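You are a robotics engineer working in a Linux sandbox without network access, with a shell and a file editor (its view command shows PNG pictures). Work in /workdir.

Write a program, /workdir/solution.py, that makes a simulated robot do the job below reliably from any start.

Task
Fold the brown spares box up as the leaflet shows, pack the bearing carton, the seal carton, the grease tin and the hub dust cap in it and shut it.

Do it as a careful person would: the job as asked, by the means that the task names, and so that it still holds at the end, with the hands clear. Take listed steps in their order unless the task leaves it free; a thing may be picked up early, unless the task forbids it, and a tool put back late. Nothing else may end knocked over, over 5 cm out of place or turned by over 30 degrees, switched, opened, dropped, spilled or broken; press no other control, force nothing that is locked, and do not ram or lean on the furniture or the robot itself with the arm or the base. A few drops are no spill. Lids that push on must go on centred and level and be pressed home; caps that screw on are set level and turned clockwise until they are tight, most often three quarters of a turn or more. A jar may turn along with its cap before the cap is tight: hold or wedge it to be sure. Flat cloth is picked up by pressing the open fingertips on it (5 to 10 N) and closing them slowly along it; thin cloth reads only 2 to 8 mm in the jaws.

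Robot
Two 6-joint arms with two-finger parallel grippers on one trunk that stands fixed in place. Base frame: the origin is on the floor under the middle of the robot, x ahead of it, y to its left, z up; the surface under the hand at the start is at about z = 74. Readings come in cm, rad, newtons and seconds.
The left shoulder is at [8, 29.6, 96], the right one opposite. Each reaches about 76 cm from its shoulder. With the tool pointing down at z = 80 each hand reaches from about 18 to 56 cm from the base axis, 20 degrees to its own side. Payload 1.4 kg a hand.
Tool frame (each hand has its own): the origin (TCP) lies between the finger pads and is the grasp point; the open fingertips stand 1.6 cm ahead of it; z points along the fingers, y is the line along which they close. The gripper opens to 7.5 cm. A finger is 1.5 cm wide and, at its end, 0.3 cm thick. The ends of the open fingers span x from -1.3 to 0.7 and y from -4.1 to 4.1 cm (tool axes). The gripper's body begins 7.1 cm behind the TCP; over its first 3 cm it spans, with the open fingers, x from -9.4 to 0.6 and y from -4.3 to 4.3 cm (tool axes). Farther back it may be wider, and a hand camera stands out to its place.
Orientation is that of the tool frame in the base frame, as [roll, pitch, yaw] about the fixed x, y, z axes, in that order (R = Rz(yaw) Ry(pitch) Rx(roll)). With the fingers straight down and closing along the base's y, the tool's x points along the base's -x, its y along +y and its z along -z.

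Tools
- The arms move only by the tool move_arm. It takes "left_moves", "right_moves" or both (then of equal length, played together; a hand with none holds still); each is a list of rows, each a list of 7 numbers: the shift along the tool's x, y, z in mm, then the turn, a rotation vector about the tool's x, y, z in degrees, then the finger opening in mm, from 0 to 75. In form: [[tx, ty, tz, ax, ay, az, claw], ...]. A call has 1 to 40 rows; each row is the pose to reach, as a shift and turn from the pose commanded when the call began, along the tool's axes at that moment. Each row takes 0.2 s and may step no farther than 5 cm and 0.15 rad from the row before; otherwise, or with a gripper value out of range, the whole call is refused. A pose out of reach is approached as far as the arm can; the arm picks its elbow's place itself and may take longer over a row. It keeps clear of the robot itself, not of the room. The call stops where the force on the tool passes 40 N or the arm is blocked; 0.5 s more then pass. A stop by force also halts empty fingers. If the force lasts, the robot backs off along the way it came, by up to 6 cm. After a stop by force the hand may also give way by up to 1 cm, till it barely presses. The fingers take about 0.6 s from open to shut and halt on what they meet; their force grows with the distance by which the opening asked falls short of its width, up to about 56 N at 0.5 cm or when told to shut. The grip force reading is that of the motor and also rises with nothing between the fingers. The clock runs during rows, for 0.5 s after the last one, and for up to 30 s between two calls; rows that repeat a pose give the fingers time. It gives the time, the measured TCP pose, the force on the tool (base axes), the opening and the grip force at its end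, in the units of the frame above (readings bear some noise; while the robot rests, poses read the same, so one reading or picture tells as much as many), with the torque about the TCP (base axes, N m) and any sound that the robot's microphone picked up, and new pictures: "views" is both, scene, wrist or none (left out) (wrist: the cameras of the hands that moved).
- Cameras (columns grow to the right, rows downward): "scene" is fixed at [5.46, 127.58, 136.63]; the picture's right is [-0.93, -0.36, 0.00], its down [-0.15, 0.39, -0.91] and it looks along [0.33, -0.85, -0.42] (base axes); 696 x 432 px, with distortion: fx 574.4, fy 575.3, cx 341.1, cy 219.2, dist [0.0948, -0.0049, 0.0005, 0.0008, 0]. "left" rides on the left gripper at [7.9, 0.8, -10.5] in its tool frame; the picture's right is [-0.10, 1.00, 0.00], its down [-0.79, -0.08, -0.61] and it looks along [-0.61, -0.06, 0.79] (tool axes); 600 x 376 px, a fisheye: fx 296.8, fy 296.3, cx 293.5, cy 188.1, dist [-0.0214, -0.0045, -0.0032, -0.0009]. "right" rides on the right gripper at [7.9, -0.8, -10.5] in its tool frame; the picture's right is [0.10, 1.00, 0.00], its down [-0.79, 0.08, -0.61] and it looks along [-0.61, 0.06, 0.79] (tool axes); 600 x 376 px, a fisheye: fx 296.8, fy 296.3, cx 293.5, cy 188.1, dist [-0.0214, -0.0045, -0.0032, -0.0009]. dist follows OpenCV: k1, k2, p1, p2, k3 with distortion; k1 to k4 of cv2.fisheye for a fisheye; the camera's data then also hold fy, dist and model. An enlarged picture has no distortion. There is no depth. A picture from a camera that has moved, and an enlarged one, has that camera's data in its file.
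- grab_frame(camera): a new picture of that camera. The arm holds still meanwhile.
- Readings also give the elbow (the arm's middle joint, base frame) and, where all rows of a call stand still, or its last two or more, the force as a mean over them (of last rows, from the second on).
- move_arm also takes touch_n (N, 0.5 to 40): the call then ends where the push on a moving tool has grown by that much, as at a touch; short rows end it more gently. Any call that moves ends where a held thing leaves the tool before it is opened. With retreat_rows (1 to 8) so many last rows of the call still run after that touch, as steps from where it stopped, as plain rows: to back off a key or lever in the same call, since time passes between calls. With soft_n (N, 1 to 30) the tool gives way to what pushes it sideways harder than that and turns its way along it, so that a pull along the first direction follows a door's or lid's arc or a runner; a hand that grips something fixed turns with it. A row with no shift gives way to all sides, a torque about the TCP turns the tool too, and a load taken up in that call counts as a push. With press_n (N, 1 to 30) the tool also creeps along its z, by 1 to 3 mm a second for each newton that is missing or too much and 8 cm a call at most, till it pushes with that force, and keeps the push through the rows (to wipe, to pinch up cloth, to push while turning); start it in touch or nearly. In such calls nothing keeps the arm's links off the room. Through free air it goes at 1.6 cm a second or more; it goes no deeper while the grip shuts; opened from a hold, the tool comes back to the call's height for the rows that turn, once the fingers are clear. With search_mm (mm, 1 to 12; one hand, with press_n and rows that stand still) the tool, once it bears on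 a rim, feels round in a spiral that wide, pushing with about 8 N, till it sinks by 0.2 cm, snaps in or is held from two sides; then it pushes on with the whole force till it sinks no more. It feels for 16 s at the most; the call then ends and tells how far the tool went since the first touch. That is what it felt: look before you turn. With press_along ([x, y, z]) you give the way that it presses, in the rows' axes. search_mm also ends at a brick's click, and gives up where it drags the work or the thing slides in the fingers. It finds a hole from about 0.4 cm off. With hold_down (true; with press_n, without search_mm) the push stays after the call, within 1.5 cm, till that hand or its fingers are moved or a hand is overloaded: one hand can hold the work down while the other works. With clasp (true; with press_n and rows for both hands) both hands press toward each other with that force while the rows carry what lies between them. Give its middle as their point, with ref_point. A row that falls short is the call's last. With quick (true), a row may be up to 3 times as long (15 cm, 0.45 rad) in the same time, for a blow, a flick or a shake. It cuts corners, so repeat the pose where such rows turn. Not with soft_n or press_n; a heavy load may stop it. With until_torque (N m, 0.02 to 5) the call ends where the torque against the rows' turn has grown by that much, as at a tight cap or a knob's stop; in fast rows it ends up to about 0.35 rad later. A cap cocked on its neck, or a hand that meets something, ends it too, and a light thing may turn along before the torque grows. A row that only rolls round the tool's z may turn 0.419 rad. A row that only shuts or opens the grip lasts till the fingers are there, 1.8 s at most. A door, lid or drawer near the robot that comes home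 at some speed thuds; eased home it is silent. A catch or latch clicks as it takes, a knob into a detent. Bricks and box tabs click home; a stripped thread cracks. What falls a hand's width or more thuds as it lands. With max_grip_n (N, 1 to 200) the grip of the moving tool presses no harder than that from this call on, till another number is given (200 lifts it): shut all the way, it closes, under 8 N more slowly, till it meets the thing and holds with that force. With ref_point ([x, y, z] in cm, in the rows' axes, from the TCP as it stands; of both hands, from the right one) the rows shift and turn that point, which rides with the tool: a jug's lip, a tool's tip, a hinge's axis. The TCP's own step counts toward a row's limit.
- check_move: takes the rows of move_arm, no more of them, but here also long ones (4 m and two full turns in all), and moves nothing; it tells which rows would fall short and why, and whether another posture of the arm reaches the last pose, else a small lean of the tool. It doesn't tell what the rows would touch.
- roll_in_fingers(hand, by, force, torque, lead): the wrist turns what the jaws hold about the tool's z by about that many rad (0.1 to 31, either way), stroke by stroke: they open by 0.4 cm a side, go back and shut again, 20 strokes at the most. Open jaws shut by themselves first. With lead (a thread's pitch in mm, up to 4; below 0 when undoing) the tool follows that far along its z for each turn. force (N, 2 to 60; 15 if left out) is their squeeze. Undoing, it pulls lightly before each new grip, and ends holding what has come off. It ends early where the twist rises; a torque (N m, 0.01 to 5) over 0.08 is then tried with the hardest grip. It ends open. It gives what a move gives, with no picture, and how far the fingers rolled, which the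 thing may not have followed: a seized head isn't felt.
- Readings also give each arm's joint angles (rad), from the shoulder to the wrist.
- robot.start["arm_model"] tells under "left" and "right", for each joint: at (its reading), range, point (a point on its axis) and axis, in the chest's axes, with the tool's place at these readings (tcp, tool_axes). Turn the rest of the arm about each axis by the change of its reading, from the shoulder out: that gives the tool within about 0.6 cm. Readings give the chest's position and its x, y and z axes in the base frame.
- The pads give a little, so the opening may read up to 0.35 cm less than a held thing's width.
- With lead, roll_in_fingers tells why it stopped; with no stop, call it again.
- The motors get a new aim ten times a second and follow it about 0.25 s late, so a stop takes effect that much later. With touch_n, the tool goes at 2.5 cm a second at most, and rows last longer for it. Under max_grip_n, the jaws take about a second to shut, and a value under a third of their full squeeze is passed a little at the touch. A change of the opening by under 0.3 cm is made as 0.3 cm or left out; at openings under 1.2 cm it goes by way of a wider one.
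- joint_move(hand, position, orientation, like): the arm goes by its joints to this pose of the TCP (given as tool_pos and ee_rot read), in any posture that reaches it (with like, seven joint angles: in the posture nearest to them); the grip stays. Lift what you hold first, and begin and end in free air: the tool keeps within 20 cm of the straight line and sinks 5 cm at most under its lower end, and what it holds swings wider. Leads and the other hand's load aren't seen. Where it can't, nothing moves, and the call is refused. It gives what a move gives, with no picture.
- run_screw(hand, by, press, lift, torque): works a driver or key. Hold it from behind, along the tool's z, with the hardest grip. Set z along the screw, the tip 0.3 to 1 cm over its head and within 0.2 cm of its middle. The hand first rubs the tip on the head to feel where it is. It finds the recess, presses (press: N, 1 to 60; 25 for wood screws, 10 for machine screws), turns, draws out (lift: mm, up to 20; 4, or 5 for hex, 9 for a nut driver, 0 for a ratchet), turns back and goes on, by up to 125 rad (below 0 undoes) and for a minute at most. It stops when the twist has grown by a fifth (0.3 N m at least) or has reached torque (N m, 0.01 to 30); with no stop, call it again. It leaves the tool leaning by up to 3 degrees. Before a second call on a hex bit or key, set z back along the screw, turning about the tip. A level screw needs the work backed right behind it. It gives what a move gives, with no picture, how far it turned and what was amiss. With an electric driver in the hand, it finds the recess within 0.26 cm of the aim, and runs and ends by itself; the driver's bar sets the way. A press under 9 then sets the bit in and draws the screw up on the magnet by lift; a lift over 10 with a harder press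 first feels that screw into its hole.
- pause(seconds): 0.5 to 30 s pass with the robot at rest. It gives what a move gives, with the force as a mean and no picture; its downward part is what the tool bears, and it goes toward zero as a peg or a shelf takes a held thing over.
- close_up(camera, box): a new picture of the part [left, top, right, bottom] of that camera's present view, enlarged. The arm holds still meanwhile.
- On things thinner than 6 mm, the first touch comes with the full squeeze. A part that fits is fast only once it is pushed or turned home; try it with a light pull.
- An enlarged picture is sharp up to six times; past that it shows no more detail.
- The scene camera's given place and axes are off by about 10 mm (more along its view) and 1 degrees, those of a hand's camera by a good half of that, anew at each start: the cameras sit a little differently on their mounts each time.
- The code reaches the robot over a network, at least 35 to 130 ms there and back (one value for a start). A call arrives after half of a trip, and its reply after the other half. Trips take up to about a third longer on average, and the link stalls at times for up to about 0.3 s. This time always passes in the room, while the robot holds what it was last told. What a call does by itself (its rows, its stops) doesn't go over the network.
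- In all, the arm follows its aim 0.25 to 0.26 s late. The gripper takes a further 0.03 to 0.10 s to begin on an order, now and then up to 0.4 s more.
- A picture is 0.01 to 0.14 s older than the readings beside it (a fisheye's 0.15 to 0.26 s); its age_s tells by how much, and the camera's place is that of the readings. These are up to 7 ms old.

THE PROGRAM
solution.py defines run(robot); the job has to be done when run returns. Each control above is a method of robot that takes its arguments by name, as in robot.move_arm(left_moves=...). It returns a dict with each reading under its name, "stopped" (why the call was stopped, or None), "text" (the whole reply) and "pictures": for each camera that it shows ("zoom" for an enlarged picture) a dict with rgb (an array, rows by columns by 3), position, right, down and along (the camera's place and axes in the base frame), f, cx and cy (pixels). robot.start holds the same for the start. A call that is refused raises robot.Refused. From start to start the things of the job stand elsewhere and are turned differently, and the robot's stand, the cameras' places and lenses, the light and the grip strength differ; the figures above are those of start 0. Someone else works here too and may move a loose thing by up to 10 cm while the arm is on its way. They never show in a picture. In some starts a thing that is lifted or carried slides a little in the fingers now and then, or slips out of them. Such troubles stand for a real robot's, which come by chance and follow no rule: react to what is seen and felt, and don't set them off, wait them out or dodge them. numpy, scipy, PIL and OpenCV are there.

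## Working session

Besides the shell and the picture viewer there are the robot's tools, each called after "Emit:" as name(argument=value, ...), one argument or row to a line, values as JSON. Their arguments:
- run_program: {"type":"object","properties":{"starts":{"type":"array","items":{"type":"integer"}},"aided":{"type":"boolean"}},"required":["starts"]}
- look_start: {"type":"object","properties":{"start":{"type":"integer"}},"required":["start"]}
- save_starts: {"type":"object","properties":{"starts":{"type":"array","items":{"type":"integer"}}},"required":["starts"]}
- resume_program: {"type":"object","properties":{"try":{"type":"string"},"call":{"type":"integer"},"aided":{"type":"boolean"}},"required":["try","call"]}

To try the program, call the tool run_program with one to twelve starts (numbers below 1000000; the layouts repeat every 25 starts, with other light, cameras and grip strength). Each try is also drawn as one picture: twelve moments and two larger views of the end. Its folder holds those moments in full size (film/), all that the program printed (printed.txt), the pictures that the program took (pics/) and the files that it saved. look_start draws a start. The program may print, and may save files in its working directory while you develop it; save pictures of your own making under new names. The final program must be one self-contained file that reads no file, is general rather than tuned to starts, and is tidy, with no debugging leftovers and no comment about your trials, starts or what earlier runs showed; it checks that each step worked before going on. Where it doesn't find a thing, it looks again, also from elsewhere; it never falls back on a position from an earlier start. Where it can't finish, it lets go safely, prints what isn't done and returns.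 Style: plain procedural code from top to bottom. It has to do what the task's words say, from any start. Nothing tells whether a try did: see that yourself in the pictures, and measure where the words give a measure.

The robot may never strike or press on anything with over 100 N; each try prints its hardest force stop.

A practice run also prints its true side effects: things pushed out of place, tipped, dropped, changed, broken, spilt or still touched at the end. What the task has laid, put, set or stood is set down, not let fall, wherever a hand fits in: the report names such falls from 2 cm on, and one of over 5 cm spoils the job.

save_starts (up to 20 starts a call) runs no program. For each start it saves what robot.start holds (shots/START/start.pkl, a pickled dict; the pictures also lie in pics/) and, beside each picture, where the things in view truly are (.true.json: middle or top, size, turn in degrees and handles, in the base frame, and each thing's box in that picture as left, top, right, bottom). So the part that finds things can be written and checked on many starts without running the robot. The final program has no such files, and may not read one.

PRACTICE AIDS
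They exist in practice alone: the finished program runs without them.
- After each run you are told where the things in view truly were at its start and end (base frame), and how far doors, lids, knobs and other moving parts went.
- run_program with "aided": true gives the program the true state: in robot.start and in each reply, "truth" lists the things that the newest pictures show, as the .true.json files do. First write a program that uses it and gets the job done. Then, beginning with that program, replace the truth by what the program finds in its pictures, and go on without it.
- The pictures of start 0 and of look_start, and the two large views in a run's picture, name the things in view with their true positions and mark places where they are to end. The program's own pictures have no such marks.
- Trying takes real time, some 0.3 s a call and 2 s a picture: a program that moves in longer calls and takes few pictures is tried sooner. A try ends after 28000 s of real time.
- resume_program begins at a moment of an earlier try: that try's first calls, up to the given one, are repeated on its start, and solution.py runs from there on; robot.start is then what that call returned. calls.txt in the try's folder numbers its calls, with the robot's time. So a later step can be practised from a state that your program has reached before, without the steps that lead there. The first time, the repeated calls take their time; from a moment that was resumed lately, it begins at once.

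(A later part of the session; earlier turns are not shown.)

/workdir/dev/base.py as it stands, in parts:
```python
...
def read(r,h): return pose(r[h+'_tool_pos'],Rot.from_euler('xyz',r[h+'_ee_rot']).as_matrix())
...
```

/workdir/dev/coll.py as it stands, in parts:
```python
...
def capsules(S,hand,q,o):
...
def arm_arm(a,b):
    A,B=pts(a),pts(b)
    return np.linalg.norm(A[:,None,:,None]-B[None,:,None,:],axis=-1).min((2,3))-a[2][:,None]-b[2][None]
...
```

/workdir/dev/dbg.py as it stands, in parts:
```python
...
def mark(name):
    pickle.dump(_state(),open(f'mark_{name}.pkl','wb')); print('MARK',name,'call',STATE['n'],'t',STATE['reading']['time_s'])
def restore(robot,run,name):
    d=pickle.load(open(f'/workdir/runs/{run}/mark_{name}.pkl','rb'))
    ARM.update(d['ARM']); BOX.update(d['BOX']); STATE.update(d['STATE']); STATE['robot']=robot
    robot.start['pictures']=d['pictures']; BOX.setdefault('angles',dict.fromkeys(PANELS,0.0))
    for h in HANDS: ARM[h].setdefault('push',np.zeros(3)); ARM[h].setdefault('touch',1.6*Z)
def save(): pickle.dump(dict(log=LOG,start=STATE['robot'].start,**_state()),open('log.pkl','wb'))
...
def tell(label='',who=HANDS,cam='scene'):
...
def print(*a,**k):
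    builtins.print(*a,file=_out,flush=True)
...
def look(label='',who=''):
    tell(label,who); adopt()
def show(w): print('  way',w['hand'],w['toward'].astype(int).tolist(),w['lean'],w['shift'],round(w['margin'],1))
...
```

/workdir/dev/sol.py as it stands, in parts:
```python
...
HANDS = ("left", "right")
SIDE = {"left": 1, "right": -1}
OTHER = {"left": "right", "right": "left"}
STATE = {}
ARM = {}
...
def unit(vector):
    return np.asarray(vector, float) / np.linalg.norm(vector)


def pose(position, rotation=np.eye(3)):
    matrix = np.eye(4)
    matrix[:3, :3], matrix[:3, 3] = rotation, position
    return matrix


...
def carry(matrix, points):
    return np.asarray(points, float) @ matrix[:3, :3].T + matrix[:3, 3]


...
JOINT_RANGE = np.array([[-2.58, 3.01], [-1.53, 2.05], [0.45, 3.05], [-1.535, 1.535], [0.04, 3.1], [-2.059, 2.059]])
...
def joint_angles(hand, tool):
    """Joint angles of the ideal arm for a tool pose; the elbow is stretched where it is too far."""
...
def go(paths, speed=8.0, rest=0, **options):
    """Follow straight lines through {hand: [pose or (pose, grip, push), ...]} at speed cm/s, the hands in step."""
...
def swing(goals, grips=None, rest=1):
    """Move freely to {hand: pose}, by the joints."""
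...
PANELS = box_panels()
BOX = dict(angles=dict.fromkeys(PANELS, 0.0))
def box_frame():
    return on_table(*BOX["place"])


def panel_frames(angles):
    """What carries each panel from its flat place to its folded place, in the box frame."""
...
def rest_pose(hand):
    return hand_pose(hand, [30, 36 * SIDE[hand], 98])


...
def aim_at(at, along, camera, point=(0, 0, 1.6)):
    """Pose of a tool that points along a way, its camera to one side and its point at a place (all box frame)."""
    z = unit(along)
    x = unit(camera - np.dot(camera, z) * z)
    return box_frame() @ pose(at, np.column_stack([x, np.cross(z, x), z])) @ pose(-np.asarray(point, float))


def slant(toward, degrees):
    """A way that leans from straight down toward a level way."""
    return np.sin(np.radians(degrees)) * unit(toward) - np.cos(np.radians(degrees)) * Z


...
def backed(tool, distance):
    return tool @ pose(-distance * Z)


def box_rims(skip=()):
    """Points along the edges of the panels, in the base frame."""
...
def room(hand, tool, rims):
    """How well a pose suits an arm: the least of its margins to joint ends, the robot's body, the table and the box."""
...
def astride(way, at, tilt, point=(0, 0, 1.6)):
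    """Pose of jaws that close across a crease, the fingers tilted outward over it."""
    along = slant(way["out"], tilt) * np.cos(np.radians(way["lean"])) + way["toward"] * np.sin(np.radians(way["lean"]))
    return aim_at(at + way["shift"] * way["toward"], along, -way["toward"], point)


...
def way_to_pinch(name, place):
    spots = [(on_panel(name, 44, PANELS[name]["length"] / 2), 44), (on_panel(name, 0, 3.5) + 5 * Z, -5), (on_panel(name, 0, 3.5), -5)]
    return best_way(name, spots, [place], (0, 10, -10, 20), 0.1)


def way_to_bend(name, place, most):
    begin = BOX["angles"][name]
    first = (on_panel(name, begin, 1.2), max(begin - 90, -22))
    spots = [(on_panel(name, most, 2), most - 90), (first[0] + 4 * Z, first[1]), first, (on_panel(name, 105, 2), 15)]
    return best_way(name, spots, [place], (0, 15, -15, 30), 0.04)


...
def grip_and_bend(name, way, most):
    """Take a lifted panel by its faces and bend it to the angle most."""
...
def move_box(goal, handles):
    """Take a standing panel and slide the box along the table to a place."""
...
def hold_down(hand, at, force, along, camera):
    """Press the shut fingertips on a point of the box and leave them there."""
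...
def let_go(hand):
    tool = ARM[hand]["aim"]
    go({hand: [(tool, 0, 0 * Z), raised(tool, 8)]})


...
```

View /workdir/runs/048_start8/film.png

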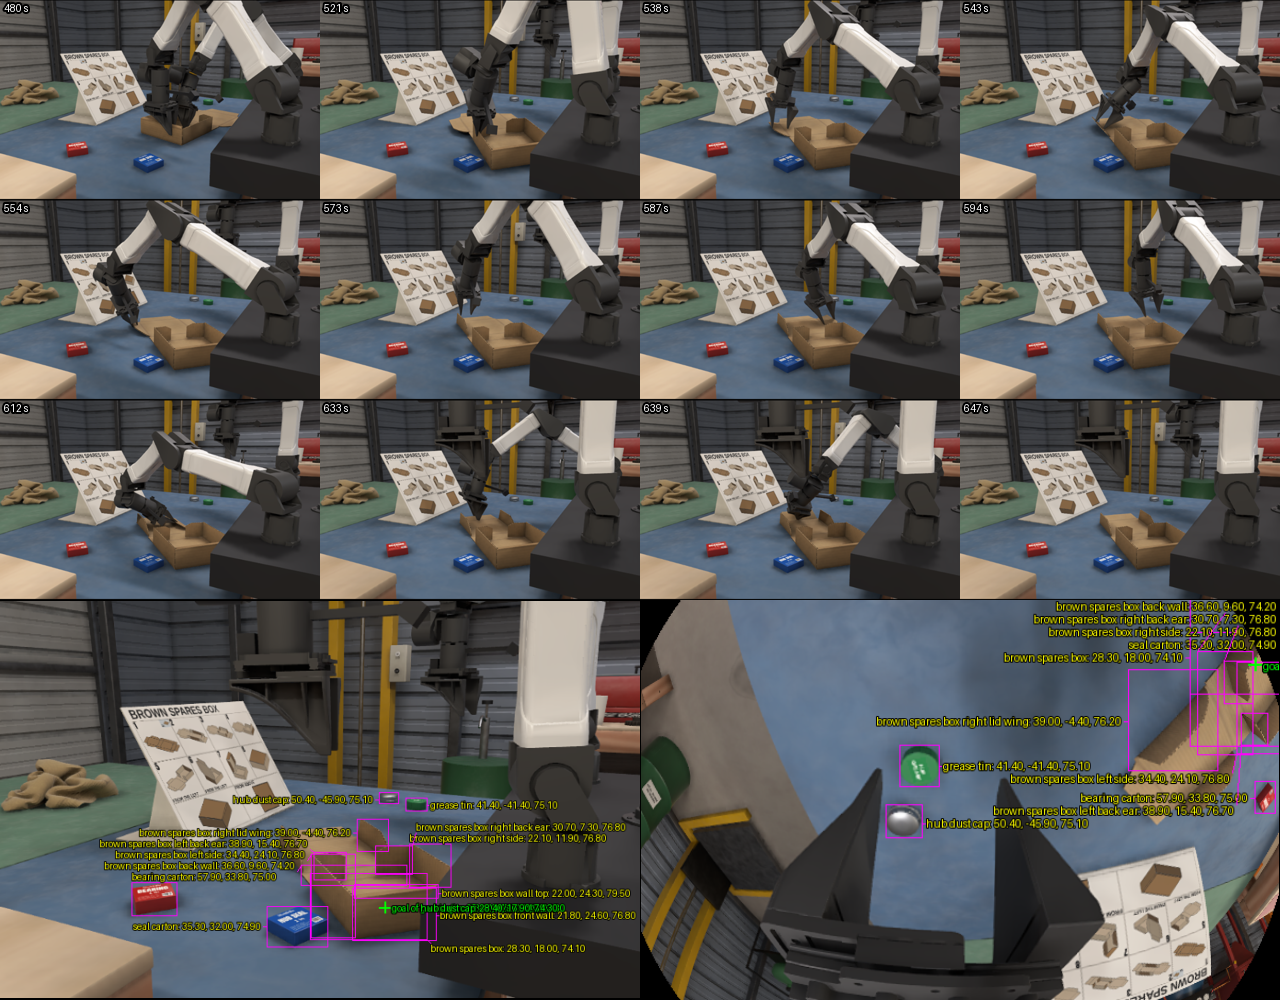

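```bash
cd /workdir
cat > dev/e11.py <<'E'
def flap_grip(way,back,lid,flap):
    frame=panel_frames({**BOX['angles'],'back wall':back,'lid':lid,'lid flap':flap})['lid flap']
    return astride(way,carry(frame,[0,34.3,0.15]),back+lid+flap-90)
def raise_lid(way):
    hand=way['hand']; holder=OTHER[hand]; F=box_frame()[:3,:3]
    go({hand:[(flap_grip(way,0,0,90),0,0*Z)]})
    hold_down(holder,(0,12,0.3),15,-Z,X); tell('held',holder)
    go({hand:[(flap_grip(way,0,a,90-a),0,2*Z) for a in (10,20,30,40)]},speed=6,rest=1); tell('L40')
    go({hand:[(flap_grip(way,0,a,90-a),0,0*Z) for a in (30,16)]},speed=6)
    let_go(holder)
    hold_down(holder,(0,4,0.3),22,slant(-Y,-30),X); tell('held')
    go({hand:[flap_grip(way,0,a,max(90-a,15)) for a in (30,45,60,75,88,98)]},speed=8,rest=5); tell('L98')
    for b,l,t in ((15,80,8),(40,55,4),(70,30,5),(88,18,6)):
        go({hand:[(flap_grip(way,b,l,15),0,t*F@np.array([0,np.cos(np.radians(b+l)),np.sin(np.radians(b+l))]))]},speed=6,rest=1); tell(f'B{b}')
    tool=flap_grip(way,45,45,30)
    go({hand:[(flap_grip(way,70,30,20),0,0*Z),tool,(tool,35),tool,backed(tool,5)]}); look('let')
    let_go(holder)
def run(robot):
    restore(robot,'048_start8','a'); STATE['strict']=False
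    try:
        move_box(np.array([38,0,185]),['right side','left side']); look('B')
        w=way_to_bend('lid flap',BOX['place'],110); show(w)
        grip_and_bend('lid flap',w,100)
        raise_lid(w)
        swing({h:rest_pose(h) for h in HANDS}); look('rest')
        mark('a')
    except Failed as e: print('FAILED',e)
    finally: save()
E
dev/dry dev/e11.py
```

```text
move {'hand': 'left', 'out': array([-1.,  0.,  0.]), 'toward': array([ 0.,  1., -0.]), 'lean': 15, 'shift': 0, 'margin': 5.4} (array([-8.5751318 ,  0.        ,  3.44915061]), 1.2999999999999972)
  way right [-1, 0, 0] 0 0 6.0
  ! hold_down:827 raise_lid:990 {'slack': (-0.21, 'l J3 row17/18')}
  ! hold_down:828 raise_lid:990 {'slack': (-0.21, 'l J3 row0/5')}
  ! hold_down:829 raise_lid:990 {'slack': (-0.21, 'l J3 row0/5')}
  ! let_go:834 raise_lid:993 {'slack': (-0.21, 'l J3 row0/7')}
  ! hold_down:827 raise_lid:994 {'slack': (-0.1, 'l J3 row0/15')}
  ! raise_lid:995 run:1007 {'slack': (-0.23, 'r J4 row18/24')}
  ! raise_lid:997 run:1007 {'slack': (-0.22, 'r J4 row2/3')}
  ! raise_lid:997 run:1007 {'slack': (-0.41, 'r J4 row1/3')}
  ! raise_lid:997 run:1007 {'slack': (-0.6, 'r J4 row4/5')}
  ! raise_lid:997 run:1007 {'slack': (-0.66, 'r J4 row3/5'), 'arms': (2.31, 'fore-rail row3/5')}
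  ! raise_lid:999 run:1007 {'slack': (-0.69, 'r J4 row13/14')}
  ! run:1008 {'slack': (-0.64, 'r J4 row0/17')}
dry end t 718
```

```bash
cd /workdir; cat dev/coll.py; cat > dev/plan.py <<'E'
import sys; sys.path.insert(0,'/workdir/dev')
from sol import *
import coll, sol
for h in HANDS: ARM[h]=dict(errors=np.zeros(30),warp=np.eye(4))
FAR=np.array([[500.,0,0]])
def sl(h,T):
    q=joint_angles(h,T); m=np.minimum(q-JOINT_RANGE[:,0],JOINT_RANGE[:,1]-q); return round(float(m.min()),2),int(m.argmin())+1
def rm(h,T): return room(h,T,FAR)
def aa(Tl,Tr,gl=3,gr=3):
    a=coll.capsules(vars(sol),'left',joint_angles('left',Tl),gl); b=coll.capsules(vars(sol),'right',joint_angles('right',Tr),gr)
    return float(coll.arm_arm(a,b).min())
def flap_grip(way,back,lid,flap):
    frame=panel_frames({**BOX['angles'],'back wall':back,'lid':lid,'lid flap':flap})['lid flap']
    return astride(way,carry(frame,[0,34.3,0.15]),back+lid+flap-90)
E
cat > /tmp/p1.py <<'E'
from plan import *
res=[]
path=[(0,0,68),(0,0,100),(0,40,50),(0,75,15),(0,95,15),(40,55,15),(88,15,15),(45,45,30)]
for x,y,yaw,lean,t in product(range(28,50,4),range(-6,22,4),range(160,230,10),(0,15,30,40),(1,-1)):
    BOX['place']=np.array([x,y,yaw])
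    w=dict(out=Y,toward=t*X,lean=lean,shift=0)
    m=min(rm('right',flap_grip(w,*p)) for p in path)
    if m<0.5: continue
    hb=max((rm('left',aim_at(np.array([0,12,.3]),slant(X*s,a),X*c)),s*a,c) for s in(1,-1) for a in (0,15,25) for c in (1,-1))
    res.append((round(min(m,hb[0]),1),round(m,1),hb[1:],x,y,yaw,lean,t))
res.sort(reverse=True)
for r in res[:25]: print(r)
E
PYTHONPATH=dev python3 /tmp/p1.py
```

```text
"""capsule model of the arms (dev only)"""
import numpy as np
def capsules(S,hand,q,o):
    T,ax=S['chain'](hand,q); carry=S['carry']; h=o/2
    c=lambda p:carry(T,p)
    W=c([-4.4,0,-16.63]); out=ax[4][1]*S['SIDE'][hand]
    caps=[]
    for s in(-1,1):
        caps+=[(c([0,s*(h+.3),1.0]),c([-0.6,s*(h+1),-6]),0.7,0),(c([-4.4,s*(h+.4),-2.6]),c([-8.4,s*(h+1),-5.2]),1.0,1)]
    for x in(-0.8,-8): caps.append((c([x,-4,-7.8]),c([x,4,-7.8]),1.3,2))
    caps+=[(c([-4.4,0,-9]),W,3.0,3),(c([0,0,-11]),c([8.3,0,-11.5]),1.8,4),(W,W+6*out,4.0,5),(W,ax[3][0],3.2,6),(ax[3][0],ax[2][0],3.8,7),(ax[2][0],ax[1][0],4.8,8)]
    return np.array([k[0] for k in caps]),np.array([k[1] for k in caps]),np.array([k[2] for k in caps]),np.array([k[3] for k in caps])
NAMES='tip plate rail motor camera housing link fore upper'.split()
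def pts(c,n=7):
    s=np.linspace(0,1,n)[None,:,None]
    return c[0][:,None]*(1-s)+c[1][:,None]*s
def arm_arm(a,b):
    A,B=pts(a),pts(b)
    return np.linalg.norm(A[:,None,:,None]-B[None,:,None,:],axis=-1).min((2,3))-a[2][:,None]-b[2][None]
def platform(a,front=15.5,top=89.5,low=83):
    A=pts(a)[:-1]
    d=np.stack([np.maximum(A[...,0]-front,0),np.maximum(np.abs(A[...,1])-48,0),np.maximum(np.maximum(A[...,2]-top,low-A[...,2]),0)],-1)
    return np.linalg.norm(d,axis=-1).min(1)-a[2][:-1]Traceback (most recent call last):
  File "/tmp/p1.py", line 1, in <module>
    from plan import *
  File "/workdir/dev/plan.py", line 2, in <module>
    from sol import *
  File "/workdir/dev/sol.py", line 9, in <module>
    import cv2
ModuleNotFoundError: No module named 'cv2'
```

```bash
cd /workdir; echo $PYTHONPATH; sed -i '1s/^/import sys; sys.path.insert(0,"\/workdir\/dev")\n/' /tmp/p1.py; python3 /tmp/p1.py
```

```text
(np.float64(14.5), np.float64(14.5), (-25, 1), 40, 10, 210, 40, -1)
(np.float64(13.4), np.float64(13.4), (-25, 1), 40, 10, 220, 40, -1)
(np.float64(13.1), np.float64(13.1), (-15, 1), 36, 14, 220, 40, -1)
(np.float64(13.1), np.float64(13.1), (-15, 1), 36, 10, 220, 40, -1)
(np.float64(12.6), np.float64(13.1), (-25, 1), 36, 6, 220, 40, -1)
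(np.float64(12.6), np.float64(13.0), (-25, 1), 36, 6, 220, 30, -1)
(np.float64(12.5), np.float64(12.8), (-25, 1), 40, 6, 200, 40, -1)
(np.float64(12.5), np.float64(12.5), (0, 1), 32, 6, 220, 30, -1)
(np.float64(11.8), np.float64(11.8), (-15, 1), 36, 10, 210, 40, -1)
(np.float64(11.8), np.float64(11.8), (-15, 1), 36, 6, 210, 40, -1)
(np.float64(11.8), np.float64(11.8), (-25, 1), 40, 14, 220, 40, -1)
(np.float64(10.9), np.float64(12.6), (0, -1), 32, 2, 220, 30, -1)
(np.float64(10.9), np.float64(10.9), (0, 1), 32, 14, 220, 40, -1)
(np.float64(10.9), np.float64(10.9), (0, 1), 32, 10, 220, 40, -1)
(np.float64(10.9), np.float64(10.9), (0, 1), 32, 6, 220, 40, -1)
(np.float64(10.9), np.float64(10.9), (0, -1), 32, 2, 220, 40, -1)
(np.float64(9.9), np.float64(10.2), (-25, 1), 40, 2, 190, 40, -1)
(np.float64(9.9), np.float64(9.9), (15, 1), 28, 6, 220, 30, -1)
(np.float64(9.9), np.float64(9.9), (15, 1), 28, 2, 220, 30, -1)
(np.float64(9.9), np.float64(9.9), (0, 1), 36, 14, 210, 40, -1)
(np.float64(9.9), np.float64(9.9), (0, 1), 28, -2, 220, 30, -1)
(np.float64(9.8), np.float64(14.5), (-25, 1), 40, 6, 210, 40, -1)
(np.float64(9.8), np.float64(10.8), (-25, 1), 44, 10, 210, 40, -1)
(np.float64(9.7), np.float64(9.7), (-15, 1), 36, 10, 220, 30, -1)
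(np.float64(9.6), np.float64(9.6), (0, 1), 32, 10, 220, 30, -1)
```

```bash
cd /workdir; cat > /tmp/p1.py <<'E'
import sys; sys.path.insert(0,"/workdir/dev")
from plan import *
from multiprocessing import Pool
path=[(0,0,68),(0,0,100),(0,40,50),(0,75,15),(0,95,15),(40,55,15),(88,15,15),(45,45,30)]
base={'left side':90,'right side':90,'front wall':90,'wall top':90,'inner wall':90,'left front ear':90,'right front ear':90,'left back ear':80,'right back ear':80}
def ev(p):
    BOX['place']=np.array(p); BOX['angles']=dict.fromkeys(PANELS,0.0); BOX['angles'].update(base)
    if box_rims()[:,0].min()<17.3: return None
    ms=[]
    for n in ('left lid wing','right lid wing'):
        ms.append(way_to_pinch(n,p)['margin']); BOX['angles'][n]=18
        w=way_to_bend(n,p,150); ms.append(w['margin']); BOX['angles'][n]=90
    ms.append(way_to_pinch('lid flap',p)['margin'])
    l=max((min(rm('right',flap_grip(dict(out=Y,toward=-X,lean=a,shift=0),*q)) for q in path),a) for a in (15,30,40))
    hb=rm('left',aim_at(np.array([0,12,.3]),-Z,X))
    return round(float(min(ms+[l[0],hb])),1),p,np.round(ms,1).tolist(),round(float(l[0]),1),l[1],round(float(hb),1)
r=[x for x in Pool(8).map(ev,list(product((29,30.5,32),(12,15,18,21,24),(205,212,219,226,233)))) if x]
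for x in sorted(r,reverse=True)[:14]: print(x)
E
nproc; time python3 /tmp/p1.py
```

```text
2
(0.9, (30.5, 21, 226), [4.0, 1.4, 5.0, 0.9, 3.8], 5.5, 40, 14.1)
(0.9, (30.5, 18, 226), [4.0, 1.4, 4.8, 0.9, 4.0], 10.8, 40, 14.1)
(0.9, (30.5, 15, 233), [4.0, 1.4, 4.0, 0.9, 1.1], 11.5, 40, 15.3)
(-0.9, (32, 21, 226), [4.0, 1.4, 4.8, -0.9, 3.1], 4.2, 40, 15.6)
(-0.9, (32, 18, 226), [3.8, 1.4, 4.0, -0.9, 3.8], 11.5, 40, 15.6)
(-0.9, (32, 18, 219), [3.8, 0.7, 4.0, -0.9, 4.8], 8.6, 40, 13.8)
(-0.9, (32, 18, 212), [3.8, 0.7, 4.0, -0.9, 4.8], 1.9, 40, 12.0)
(-0.9, (32, 15, 226), [3.8, 1.4, 4.0, -0.9, 4.0], 11.5, 40, 15.6)
(-0.9, (32, 15, 219), [3.8, 0.7, 4.0, -0.9, 4.8], 10.7, 40, 13.8)
(-0.9, (32, 15, 212), [3.3, -0.8, 4.0, -0.9, 4.8], 9.1, 40, 12.0)
(-0.9, (32, 12, 226), [0.4, 0.7, 3.8, -0.9, 4.0], 11.5, 40, 15.6)
(-0.9, (30.5, 18, 219), [4.0, 1.4, 4.8, -0.9, 4.8], 9.5, 40, 12.3)
(-0.9, (30.5, 18, 212), [4.0, 1.4, 4.8, -0.9, 4.8], 3.2, 40, 10.5)
(-0.9, (30.5, 15, 226), [3.8, 1.4, 4.0, -0.9, 4.0], 10.8, 40, 14.1)
real	0m5.213s
user	0m9.571s
sys	0m0.130s
```

```bash
cd /workdir; python3 - <<'E'
s=open('dev/e11.py').read()
s=s.replace("np.array([38,0,185])","np.array([30.3,18,226])").replace("w=way_to_bend('lid flap',BOX['place'],110); show(w)","w=dict(hand='right',out=Y,toward=-X,lean=32,shift=0)")
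open('dev/e11.py','w').write(s)
E
dev/dry dev/e11.py
```

```text
move {'hand': 'left', 'out': array([-1.,  0.,  0.]), 'toward': array([ 0.,  1., -0.]), 'lean': 0, 'shift': 0, 'margin': 6.0} (array([-8.5751318 ,  0.        ,  3.44915061]), 1.2999999999999972)
  ! raise_lid:997 run:1007 {'slack': (-0.21, 'r J3 row3/5'), 'arms': (-1.4, 'fore-housing row3/5')}
  ! raise_lid:999 run:1007 {'slack': (0.02, 'r J3 row0/14'), 'arms': (-0.14, 'fore-housing row0/14')}
dry end t 716
```

```bash
cd /workdir; cat > /tmp/p1.py <<'E'
import sys; sys.path.insert(0,"/workdir/dev")
from plan import *
from multiprocessing import Pool
path=[(0,0,68),(0,0,100),(0,40,50),(0,75,15),(0,98,15),(40,60,10),(82,30,5),(45,45,30)]
def ev(p):
    BOX['place']=np.array(p); best=(-99,)
    hb=max((min(rm('left',T),2*aa(T,flap_grip(dict(out=Y,toward=-X,lean=30,shift=0),0,40,50))-8),a,c) for a in (0,-15,-25) for c in (1,-1) for T in [aim_at(np.array([0,12,.3]),slant(X,a),X*c)])
    if hb[0]<3: return None
    for lean in (25,32,40):
        Ts=[flap_grip(dict(out=Y,toward=-X,lean=lean,shift=0),*q) for q in path]
        m=min(min(rm('right',T),rm('right',pose(1.5*unit(T[:3,3]-[6,-30,96]))@T)) for T in Ts)
        if m<2: continue
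        for a,b,c,hy in product((20,32),(0,-20),(1,-1),(2,)):
            H=aim_at(np.array([0,hy,.3]),unit([np.tan(np.radians(b)),np.tan(np.radians(a)),-1]),X*c)
            d=min(aa(H,T,0,0) for T in Ts[4:]); best=max(best,(round(min(m,rm('left',H),2*d-8,hb[0]),1),p,lean,(a,b,c),hb[1:],round(m,1),round(d,1)))
    return best if best[0]>-50 else None
r=[x for x in Pool(2).map(ev,list(product((30.3,34,37,40),(-2,2,6,10,14,18),(180,190,200,210,226)))) if x]
for x in sorted(r,reverse=True)[:14]: print(str(x).replace('np.float64',''))
print([x for x in r if x[1]==(30.3,18,226)])
E
time python3 /tmp/p1.py
```

```text
(3.4, (40, 6, 210), 32, (32, -20, -1), (-25, -1), (8.5), 5.7)
((3.4), (37, 2, 210), 32, (32, -20, -1), (-25, -1), (12.4), 5.7)
(3.3, (37, 2, 200), 32, (32, -20, -1), (-25, -1), (7.3), 5.6)
((3.2), (37, -2, 200), 32, (32, -20, -1), (-25, -1), (10.6), 5.7)
((2.8), (40, 2, 200), 32, (32, -20, -1), (-25, -1), (7.2), 5.6)
((1.7), (34, -2, 190), 32, (32, -20, -1), (-25, -1), (4.9), 5.6)
(1.6, (37, 6, 200), 32, (32, -20, -1), (-25, -1), (2.3), 4.8)
(1.5, (37, 6, 210), 32, (32, -20, -1), (-25, -1), (8.9), 4.8)
((1.4), (34, -2, 200), 40, (32, -20, -1), (-25, -1), (7.7), 5.1)
((1.2), (34, 2, 200), 32, (32, -20, -1), (-25, -1), (6.9), 4.9)
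((1.1), (37, -2, 190), 40, (32, -20, -1), (-25, -1), (8.2), 5.0)
((1.1), (34, 2, 210), 32, (32, -20, -1), (-25, -1), (11.0), 4.9)
((1.0), (40, 6, 200), 40, (32, -20, -1), (-25, -1), (11.2), 4.7)
(0.4, (37, 6, 226), 40, (32, 0, 1), (-25, -1), (5.7), 4.2)
[(-7.2, (30.3, 18, 226), 40, (32, 0, 1), (-25, -1), np.float64(8.6), 0.4)]
real	0m2.809s
user	0m4.922s
sys	0m0.111s
```

```bash
cd /workdir; cat >> dev/plan.py <<'E'
FOLDED={'left side':90,'right side':90,'front wall':90,'wall top':90,'inner wall':90,'left front ear':90,'right front ear':90,'left back ear':80,'right back ear':80,'left lid wing':90,'right lid wing':90}
def rims(**a):
    BOX['angles']=dict.fromkeys(PANELS,0.0); BOX['angles'].update(FOLDED); BOX['angles'].update({'back wall':a.get('B',0),'lid':a.get('L',0),'lid flap':a.get('f',0)})
    return box_rims()
def rr(h,T,R=FAR): return min(room(h,T,R),rm(h,pose(1.5*unit(T[:3,3]-[6,30*SIDE[h],96]))@T))
def S(x): return str(x).replace('np.float64','')
E
cat > /tmp/p1.py <<'E'
import sys; sys.path.insert(0,"/workdir/dev")
from plan import *
from multiprocessing import Pool
path=[(0,0,68),(0,0,100),(0,40,50),(0,75,15),(0,98,15),(40,60,10),(82,30,5),(45,45,30)]
def ev(p):
    BOX['place']=np.array(p); best=(-99,)
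    R40,R98=rims(L=40),rims(L=98)
    hb=max((round(min(rr('left',T,R40),2*aa(T,flap_grip(dict(out=Y,toward=-X,lean=30,shift=0),0,40,50))-8),1),a,b,c) for a in (0,-15,-25) for b in (0,8) for c in (1,-1) for T in [aim_at(np.array([0,12,.3]),unit([np.tan(np.radians(a)),np.tan(np.radians(b)),-1]),X*c)])
    if hb[0]<1.5: return None
    for lean,sh in product((20,30,40),(0,4)):
        Ts=[flap_grip(dict(out=Y,toward=-X,lean=lean,shift=sh),*q) for q in path]
        m=min(rr('right',T) for T in Ts)
        if m<2: continue
        for a,b,c,hy,hx in product((20,32),(0,-20,-30),(1,-1),(2,),(0,3)):
            H=aim_at(np.array([hx,hy,.3]),unit([np.tan(np.radians(b)),np.tan(np.radians(a)),-1]),X*c)
            r=rr('left',H,R98)
            if r<1.5: continue
            d=min(aa(H,T,0,0) for T in Ts[4:]); best=max(best,(round(min(m,r,2*d-8,hb[0]),1),p,lean,sh,(a,b,c,hx),hb,round(m,1),round(r,1),round(d,1)))
    return best if best[0]>-50 else None
r=[x for x in Pool(2).map(ev,list(product((31,34,37,40),(-2,2,6,10,14),(180,190,200,210,226)))) if x]
for x in sorted(r,reverse=True)[:14]: print(S(x))
E
time python3 /tmp/p1.py
```

```text
((2.1), (40, 2, 210), 30, 4, (32, -30, 1, 3), (2.2, -15, 8, 1), (5.4), (2.1), 5.8)
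((2.1), (37, 2, 210), 30, 4, (32, -30, 1, 3), ((3.1), 0, 8, 1), (8.5), (2.1), 5.7)
((1.7), (37, 2, 200), 30, 4, (32, -30, 1, 3), ((2.6), 0, 8, 1), (2.8), (1.7), 5.8)
(1.4, (37, 10, 210), 40, 4, (32, -30, 1, 3), ((3.4), 0, 8, 1), (3.8), (2.1), 4.7)
(1.3, (40, 6, 210), 40, 4, (32, -30, 1, 3), ((3.4), 0, 8, 1), (10.9), (2.1), 4.6)
(1.3, (34, 2, 210), 30, 4, (32, -30, 1, 0), ((3.4), 0, 8, 1), (8.9), (2.0), 4.7)
(1.2, (40, 2, 200), 40, 4, (32, -30, 1, 3), (2.7, -15, 8, 1), (13.9), (2.1), 4.6)
(1.0, (37, 6, 210), 40, 4, (32, -30, 1, 3), ((3.4), 0, 8, 1), (13.6), (2.1), 4.5)
(1.0, (37, 6, 200), 40, 4, (32, -30, 1, 3), ((3.4), 0, 8, 1), (8.6), (1.7), 4.5)
(0.8, (40, 6, 200), 40, 4, (32, -30, 1, 3), ((3.4), 0, 8, 1), (4.1), (2.1), 4.4)
(0.8, (34, 6, 210), 30, 4, (32, -30, 1, 0), ((3.4), 0, 8, 1), (2.7), (2.0), 4.4)
(0.7, (34, 2, 226), 40, 4, (32, -30, 1, 3), (3.3, 0, 8, 1), (6.3), (1.8), 4.3)
(0.7, (34, -2, 226), 40, 4, (32, -30, 1, 3), (3.1, 0, 8, 1), (4.4), (1.8), 4.4)
(0.5, (34, 6, 226), 40, 4, (32, -20, 1, 3), ((3.4), 0, 8, 1), (6.7), (2.0), 4.2)
real	0m6.032s
user	0m10.996s
sys	0m0.095s
```

```bash
cd /workdir; sed -i 's/(82,30,5),(45,45,30)/FIN,(35,48,15)/; s/^path=/FIN=eval(sys.argv[1])\npath=/; s/(0,98,15),(40,60,10)/(0,98,5),(40,60,3)/; s/(31,34,37,40),(-2,2,6,10,14)/(30.3,34,37,40),(-2,2,6,10,14,18)/; s/\[:14\]/[:7]/' /tmp/p1.py; echo "print(S([x for x in r if x[1]==(30.3,18,226)]))" >> /tmp/p1.py; python3 /tmp/p1.py "(70,32,0)"; python3 /tmp/p1.py "(85,22,-3)"
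```

```text
((3.2), (34, 6, 210), 30, 4, (20, 0, -1, 3), ((3.4), 0, 8, 1), (10.2), (3.2), 5.7)
((3.2), (34, 2, 210), 30, 4, (20, 0, -1, 3), ((3.4), 0, 8, 1), (12.7), (3.2), 5.7)
((3.1), (37, 6, 210), 30, 4, (20, -30, 1, 3), ((3.4), 0, 8, 1), (8.3), (3.1), 5.6)
((3.1), (37, 2, 210), 30, 4, (20, 0, -1, 3), ((3.1), 0, 8, 1), (11.9), (4.0), 5.7)
(3.0, (40, 6, 200), 40, 0, (20, 0, 1, 3), ((3.4), 0, 8, 1), (12.9), (6.4), 5.5)
(3.0, (34, 2, 190), 40, 0, (20, 0, 1, 3), ((3.4), 0, 8, 1), (5.4), (3.1), 5.5)
(2.9, (34, 10, 210), 30, 4, (20, 0, -1, 3), ((3.4), 0, 8, 1), (3.8), (3.2), 5.5)
[(-2.7, (30.3, 18, 226), 40, 4, (20, -20, 1, 0), ((3.4), 0, 8, 1), (5.0), (1.6), 2.7)]
((3.2), (34, 6, 210), 30, 4, (20, 0, -1, 3), ((3.4), 0, 8, 1), (8.2), (3.2), 5.7)
((3.2), (34, 2, 210), 30, 4, (20, 0, -1, 3), ((3.4), 0, 8, 1), (11.4), (3.2), 5.7)
((3.1), (37, 6, 210), 30, 4, (20, -30, 1, 3), ((3.4), 0, 8, 1), (4.4), (3.1), 5.6)
((3.1), (37, 2, 210), 30, 4, (20, 0, -1, 3), ((3.1), 0, 8, 1), (10.6), (4.0), 5.7)
(2.7, (34, 2, 200), 30, 4, (20, 0, -1, 3), ((3.4), 0, 8, 1), (9.0), (3.2), 5.4)
(2.5, (37, 2, 200), 30, 4, (20, 0, -1, 3), ((2.6), 0, 8, 1), (8.2), (2.5), 5.2)
(2.3, (34, -2, 200), 30, 4, (20, 0, -1, 3), (2.3, -15, 8, 1), (11.5), (3.2), 5.5)
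[(-6.9, (30.3, 18, 226), 40, 0, (20, -20, 1, 0), ((3.4), 0, 8, 1), (11.1), (1.6), 0.5)]
```

```bash
cd /workdir; cat > dev/e11.py <<'E'
def flap_grip(way,back,lid,flap):
    frame=panel_frames({**BOX['angles'],'back wall':back,'lid':lid,'lid flap':flap})['lid flap']
    return astride(way,carry(frame,[0,34.3,0.15]),back+lid+flap-90)
def raise_lid(way):
    hand=way['hand']; holder=OTHER[hand]; F=box_frame()[:3,:3]
    go({hand:[(flap_grip(way,0,0,80),0,0*Z)]})
    hold_down(holder,(0,12,0.3),15,slant(Y,8),X); tell('held',holder)
    go({hand:[(flap_grip(way,0,a,80-a),0,2*Z) for a in (10,20,30,40)]},speed=6,rest=1); tell('L40')
    go({hand:[(flap_grip(way,0,a,80-a),0,0*Z) for a in (30,16)]},speed=6)
    let_go(holder)
    hold_down(holder,(3,3.5,0.3),22,slant(Y,20),-X); tell('held')
    go({hand:[flap_grip(way,0,a,max(80-a,5)) for a in (30,45,60,75,88,98)]},speed=8,rest=5); tell('L98')
    for b,l,t in ((15,80,8),(40,58,4),(65,38,6),(85,24,9)):
        go({hand:[(flap_grip(way,b,l,2),0,t*F@np.array([0,np.cos(np.radians(b+l)),np.sin(np.radians(b+l))]))]},speed=6,rest=1); tell(f'B{b}')
    tool=flap_grip(way,38,46,18)
    go({hand:[(flap_grip(way,65,35,5),0,0*Z),tool,(tool,35),tool,backed(tool,5)]}); look('let')
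    let_go(holder)
def run(robot):
    restore(robot,'048_start8','a'); STATE['strict']=False
    try:
        move_box(np.array([36,3,207]),['right side','left side']); look('B')
        w=dict(hand='right',out=Y,toward=-X,lean=30,shift=3)
        grip_and_bend('lid flap',w,100)
        raise_lid(w)
        swing({h:rest_pose(h) for h in HANDS}); look('rest')
        mark('a')
    except Failed as e: print('FAILED',e)
    finally: save()
E
dev/dry dev/e11.py
```

```text
move {'hand': 'left', 'out': array([-1.,  0.,  0.]), 'toward': array([ 0.,  1., -0.]), 'lean': 0, 'shift': 0, 'margin': 6.0} (array([-8.5751318 ,  0.        ,  3.44915061]), 1.2999999999999972)
dry end t 725
```

Emit:
resume_program(
  try="048_start8",
  call=345,
  aided=true,
)

```text
start 8: the program ran to its end; ended at 729 s after 43 calls; force stops 1, the hardest at 40 N; side effects: none; picture: runs/049_start8/film.png
truly, at the start (base frame, cm): brown spares box middle [44.7, 5.0, 74.1], turned 176.0 degrees; bearing carton middle [57.9, 33.8, 75.0], turned -130.0 degrees; brown spares box inside top [44.7, 4.8, 74.3], turned 176.0 degrees; seal carton middle [35.3, 32.0, 74.9], turned -110.0 degrees; grease tin middle [41.4, -41.4, 75.1], turned 3.0 degrees; hub dust cap middle [50.4, -45.9, 75.1], turned -155.0 degrees; brown spares box right back ear middle [32.5, -5.9, 74.1], turned to 0.0 degrees (shut 90.0, open 0.0); brown spares box right lid wing middle [32.7, -17.7, 74.1], turned to 0.0 degrees (shut 90.0, open 0.0); brown spares box back wall middle [43.8, -6.8, 74.1], turned to -0.0 degrees (shut 90.0, open 0.0); brown spares box lid middle [43.0, -18.1, 74.1], turned to 0.0 degrees (shut 90.0, open 0.0); brown spares box right side middle [33.4, 5.8, 74.1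], turned to 0.0 degrees (shut 90.0, open 0.0); brown spares box lid flap middle [42.2, -28.9, 74.1], turned to 0.0 degrees (shut 90.0, open 0.0); brown spares box left lid wing middle [53.2, -19.2, 74.1], turned to 0.0 degrees (shut 90.0, open 0.0); brown spares box left back ear middle [55.1, -7.6, 74.1], turned to 0.0 degrees (shut 90.0, open 0.0); brown spares box right front ear middle [34.3, 17.5, 74.1], turned to -0.0 degrees (shut 90.0, open 0.0); brown spares box left side middle [56.0, 4.1, 74.1], turned to 0.0 degrees (shut 90.0, open 0.0)
truly, at the end (base frame, cm): brown spares box middle [35.1, 3.6, 74.1], turned -158.0 degrees; bearing carton middle [57.9, 33.8, 75.0], turned -130.0 degrees; brown spares box inside top [35.2, 3.4, 74.3], turned -158.0 degrees; seal carton middle [35.3, 32.0, 74.9], turned -110.0 degrees; grease tin middle [41.4, -41.4, 75.1], turned 3.0 degrees; hub dust cap middle [50.4, -45.9, 75.1], turned -155.0 degrees; brown spares box lid flap middle [43.6, -16.9, 93.6], turned to 22.9 degrees (shut 90.0, open 0.0); brown spares box right lid wing middle [33.8, -14.7, 85.0], turned to 90.2 degrees (shut 90.0, open 0.0); brown spares box wall top middle [31.7, 11.8, 79.5], turned to 80.9 degrees (shut 90.0, open 0.0); brown spares box lid middle [42.0, -13.1, 83.8], turned to 41.6 degrees (shut 90.0, open 0.0); brown spares box front wall middle [31.6, 12.1, 76.8], turned to 89.6 degrees (shut 90.0, open 0.0); brown spares box inner wall middle [31.9, 11.4, 76.9], turned to 98.3 degrees (shut 90.0, open 0.0); brown spares box right front ear middle [26.4, 9.5, 76.9], turned to 89.9 degrees (shut 90.0, open 0.0); brown spares box right back ear middle [33.3, -7.3, 76.9], turned to 80.1 degrees (shut 90.0, open 0.0); brown spares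 box left lid wing middle [49.0, -8.4, 85.0], turned to 89.3 degrees (shut 90.0, open 0.0); brown spares box left side middle [43.2, 6.9, 76.8], turned to 88.6 degrees (shut 90.0, open 0.0)
truly, parts that move: brown spares box right back ear turns from 90 (shut) to 0 (open) degrees: 0 at the start, 0 to 87.2 on the way, 80.1 at the end; brown spares box right lid wing turns from 90 (shut) to 0 (open) degrees: 0 at the start, 0 to 155 on the way, 90.2 at the end; brown spares box back wall turns from 90 (shut) to 0 (open) degrees: -0 at the start, -2.2 to 61.8 on the way, 21 at the end; brown spares box lid turns from 90 (shut) to 0 (open) degrees: 0 at the start, -0.2 to 95.2 on the way, 41.6 at the end; brown spares box right side turns from 90 (shut) to 0 (open) degrees: 0 at the start, 0 to 89.1 on the way, 88.6 at the end; brown spares box lid flap turns from 90 (shut) to 0 (open) degrees: 0 at the start, 0 to 98.6 on the way, 22.9 at the end; brown spares box left lid wing turns from 90 (shut) to 0 (open) degrees: 0 at the start, 0 to 156 on the way, 89.3 at the end; brown spares box left back ear turns from 90 (shut) to 0 (open) degrees: 0 at the start, 0 to 87.3 on the way, 80.3 at the end
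```

```bash
cd /workdir; dev/o; dev/zc 4 0 999 24 0 10 10
```

```text
/workdir/runs/049_start8
move {'hand': 'left', 'out': array([-1.,  0.,  0.]), 'toward': array([ 0.,  1., -0.]), 'lean': 0, 'shift': 0, 'margin': 6.0} (array([-8.5751318 ,  0.        ,  3.44915061]), 1.2999999999999972)
[349] moved: box 35.1,3.1,-154 L=91 LBe=80 inn=94 top=85 F=90 RFe=90 RBe=80 R=89 Lw=89 | l tip(-2.43 18.00 3.55) rot(0 0 -0) F(0 0 -1) o0.2 g50
[351] B: box 35.1,3.1,-154 L=91 LBe=80 top=85 inn=94 F=90 RFe=90 R=89 RBe=80 Lw=89 |
[356] closed: box 35.1,3.4,-153 flap=19 Lw=89 Rw=90 LBe=80 RBe=80 top=85 F=90 | r tip(-3.32 35.16 1.31) rot(-0 1 -1) F(-2 -1 -8) o1.41 g16
[359] most: box 35.6,4.0,-153 flap=99 Lw=89 Rw=90 LBe=80 RBe=80 top=85 L=91 | r tip(-3.83 30.72 4.00) rot(-1 2 1) F(-1 2 -9) o0.19 g50
[364] held: box 36.6,3.8,-154 flap=80 RBe=80 LBe=80 Lw=89 Rw=90 R=89 L=91 inn=94 | l tip(0.30 11.91 0.17) rot(-0 0 -0) F(1 1 -16) o0.0 g37
[366] L40: box 36.6,3.8,-154 flap=46 RBe=80 LBe=80 lid=37 Rw=90 R=89 Lw=89 L=91 inn=94 RFe=90 | l tip(0.29 11.90 0.17) rot(-0 0 -0) F(1 1 -16) o0.0 g37 r tip(-4.09 29.05 14.40) rot(2 3 -0) F(3 -1 4) o0.19 g50
[372] held: box 36.2,3.7,-154 flap=68 R=89 RBe=80 LBe=80 lid=12 Lw=89 RFe=90 inn=94 L=91 top=85 | l tip(2.97 3.23 0.70) rot(-0 -1 1) F(-1 3 -28) o0.0 g37 r tip(-3.83 32.10 7.91) rot(1 2 0) F(-0 -0 -3) o0.19 g50
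[374] L98: box 36.1,3.7,-154 flap=10 R=89 RBe=80 Rw=90 LBe=80 lid=95 RFe=90 inn=94 L=91 top=85 | l tip(3.04 3.19 0.65) rot(-0 -2 1) F(-1 3 -27) o0.0 g37
[376] B15: box 36.1,3.7,-154 flap=6 R=89 RBe=80 B=16 LBe=80 Rw=90 RFe=90 inn=94 L=90 top=85 F=90 | l tip(3.06 3.19 0.64) rot(0 -2 2) F(-1 3 -27) o0.0 g37
[378] B40: box 36.1,3.7,-154 tilt 1 flap=2 R=89 RBe=80 B=23 Rw=90 LBe=81 RFe=90 inn=95 lid=76 L=89 top=85 | l tip(3.13 3.21 0.61) rot(0 -2 2) F(-1 3 -27) o0.0 g37
[380] B65: box 36.1,3.7,-154 tilt 3 R=88 RBe=85 B=45 Rw=90 LBe=85 RFe=90 lid=61 inn=98 top=81 L=89 | l tip(3.42 3.20 0.51) rot(0 -3 1) F(-2 3 -26) o0.0 g37
[382] B85: box 36.1,3.7,-154 tilt 3 flap=8 RBe=87 R=88 B=62 LBe=87 Rw=90 RFe=90 lid=45 inn=98 L=89 top=81 | l tip(3.39 3.20 0.51) rot(0 -3 2) F(-2 3 -26) o0.0 g37
a move was cut short: stopped in row 10 (left hand): the force on the tool passed its limit at 40 N (the readings are from after the stop); the commanded pose is now the measured one
[384] let: box 35.1,3.6,-157 flap=23 RBe=80 R=88 B=22 LBe=80 L=89 inn=98 RFe=90 Rw=90 lid=59 top=81 |
[388] rest: box 35.1,3.6,-158 flap=23 Rw=90 top=81 lid=42 F=90 inn=98 RFe=90 RBe=80 Lw=89 L=89 B=21 |
MARK a call 388 t 729.0
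14 (988, 1320, 3)
```

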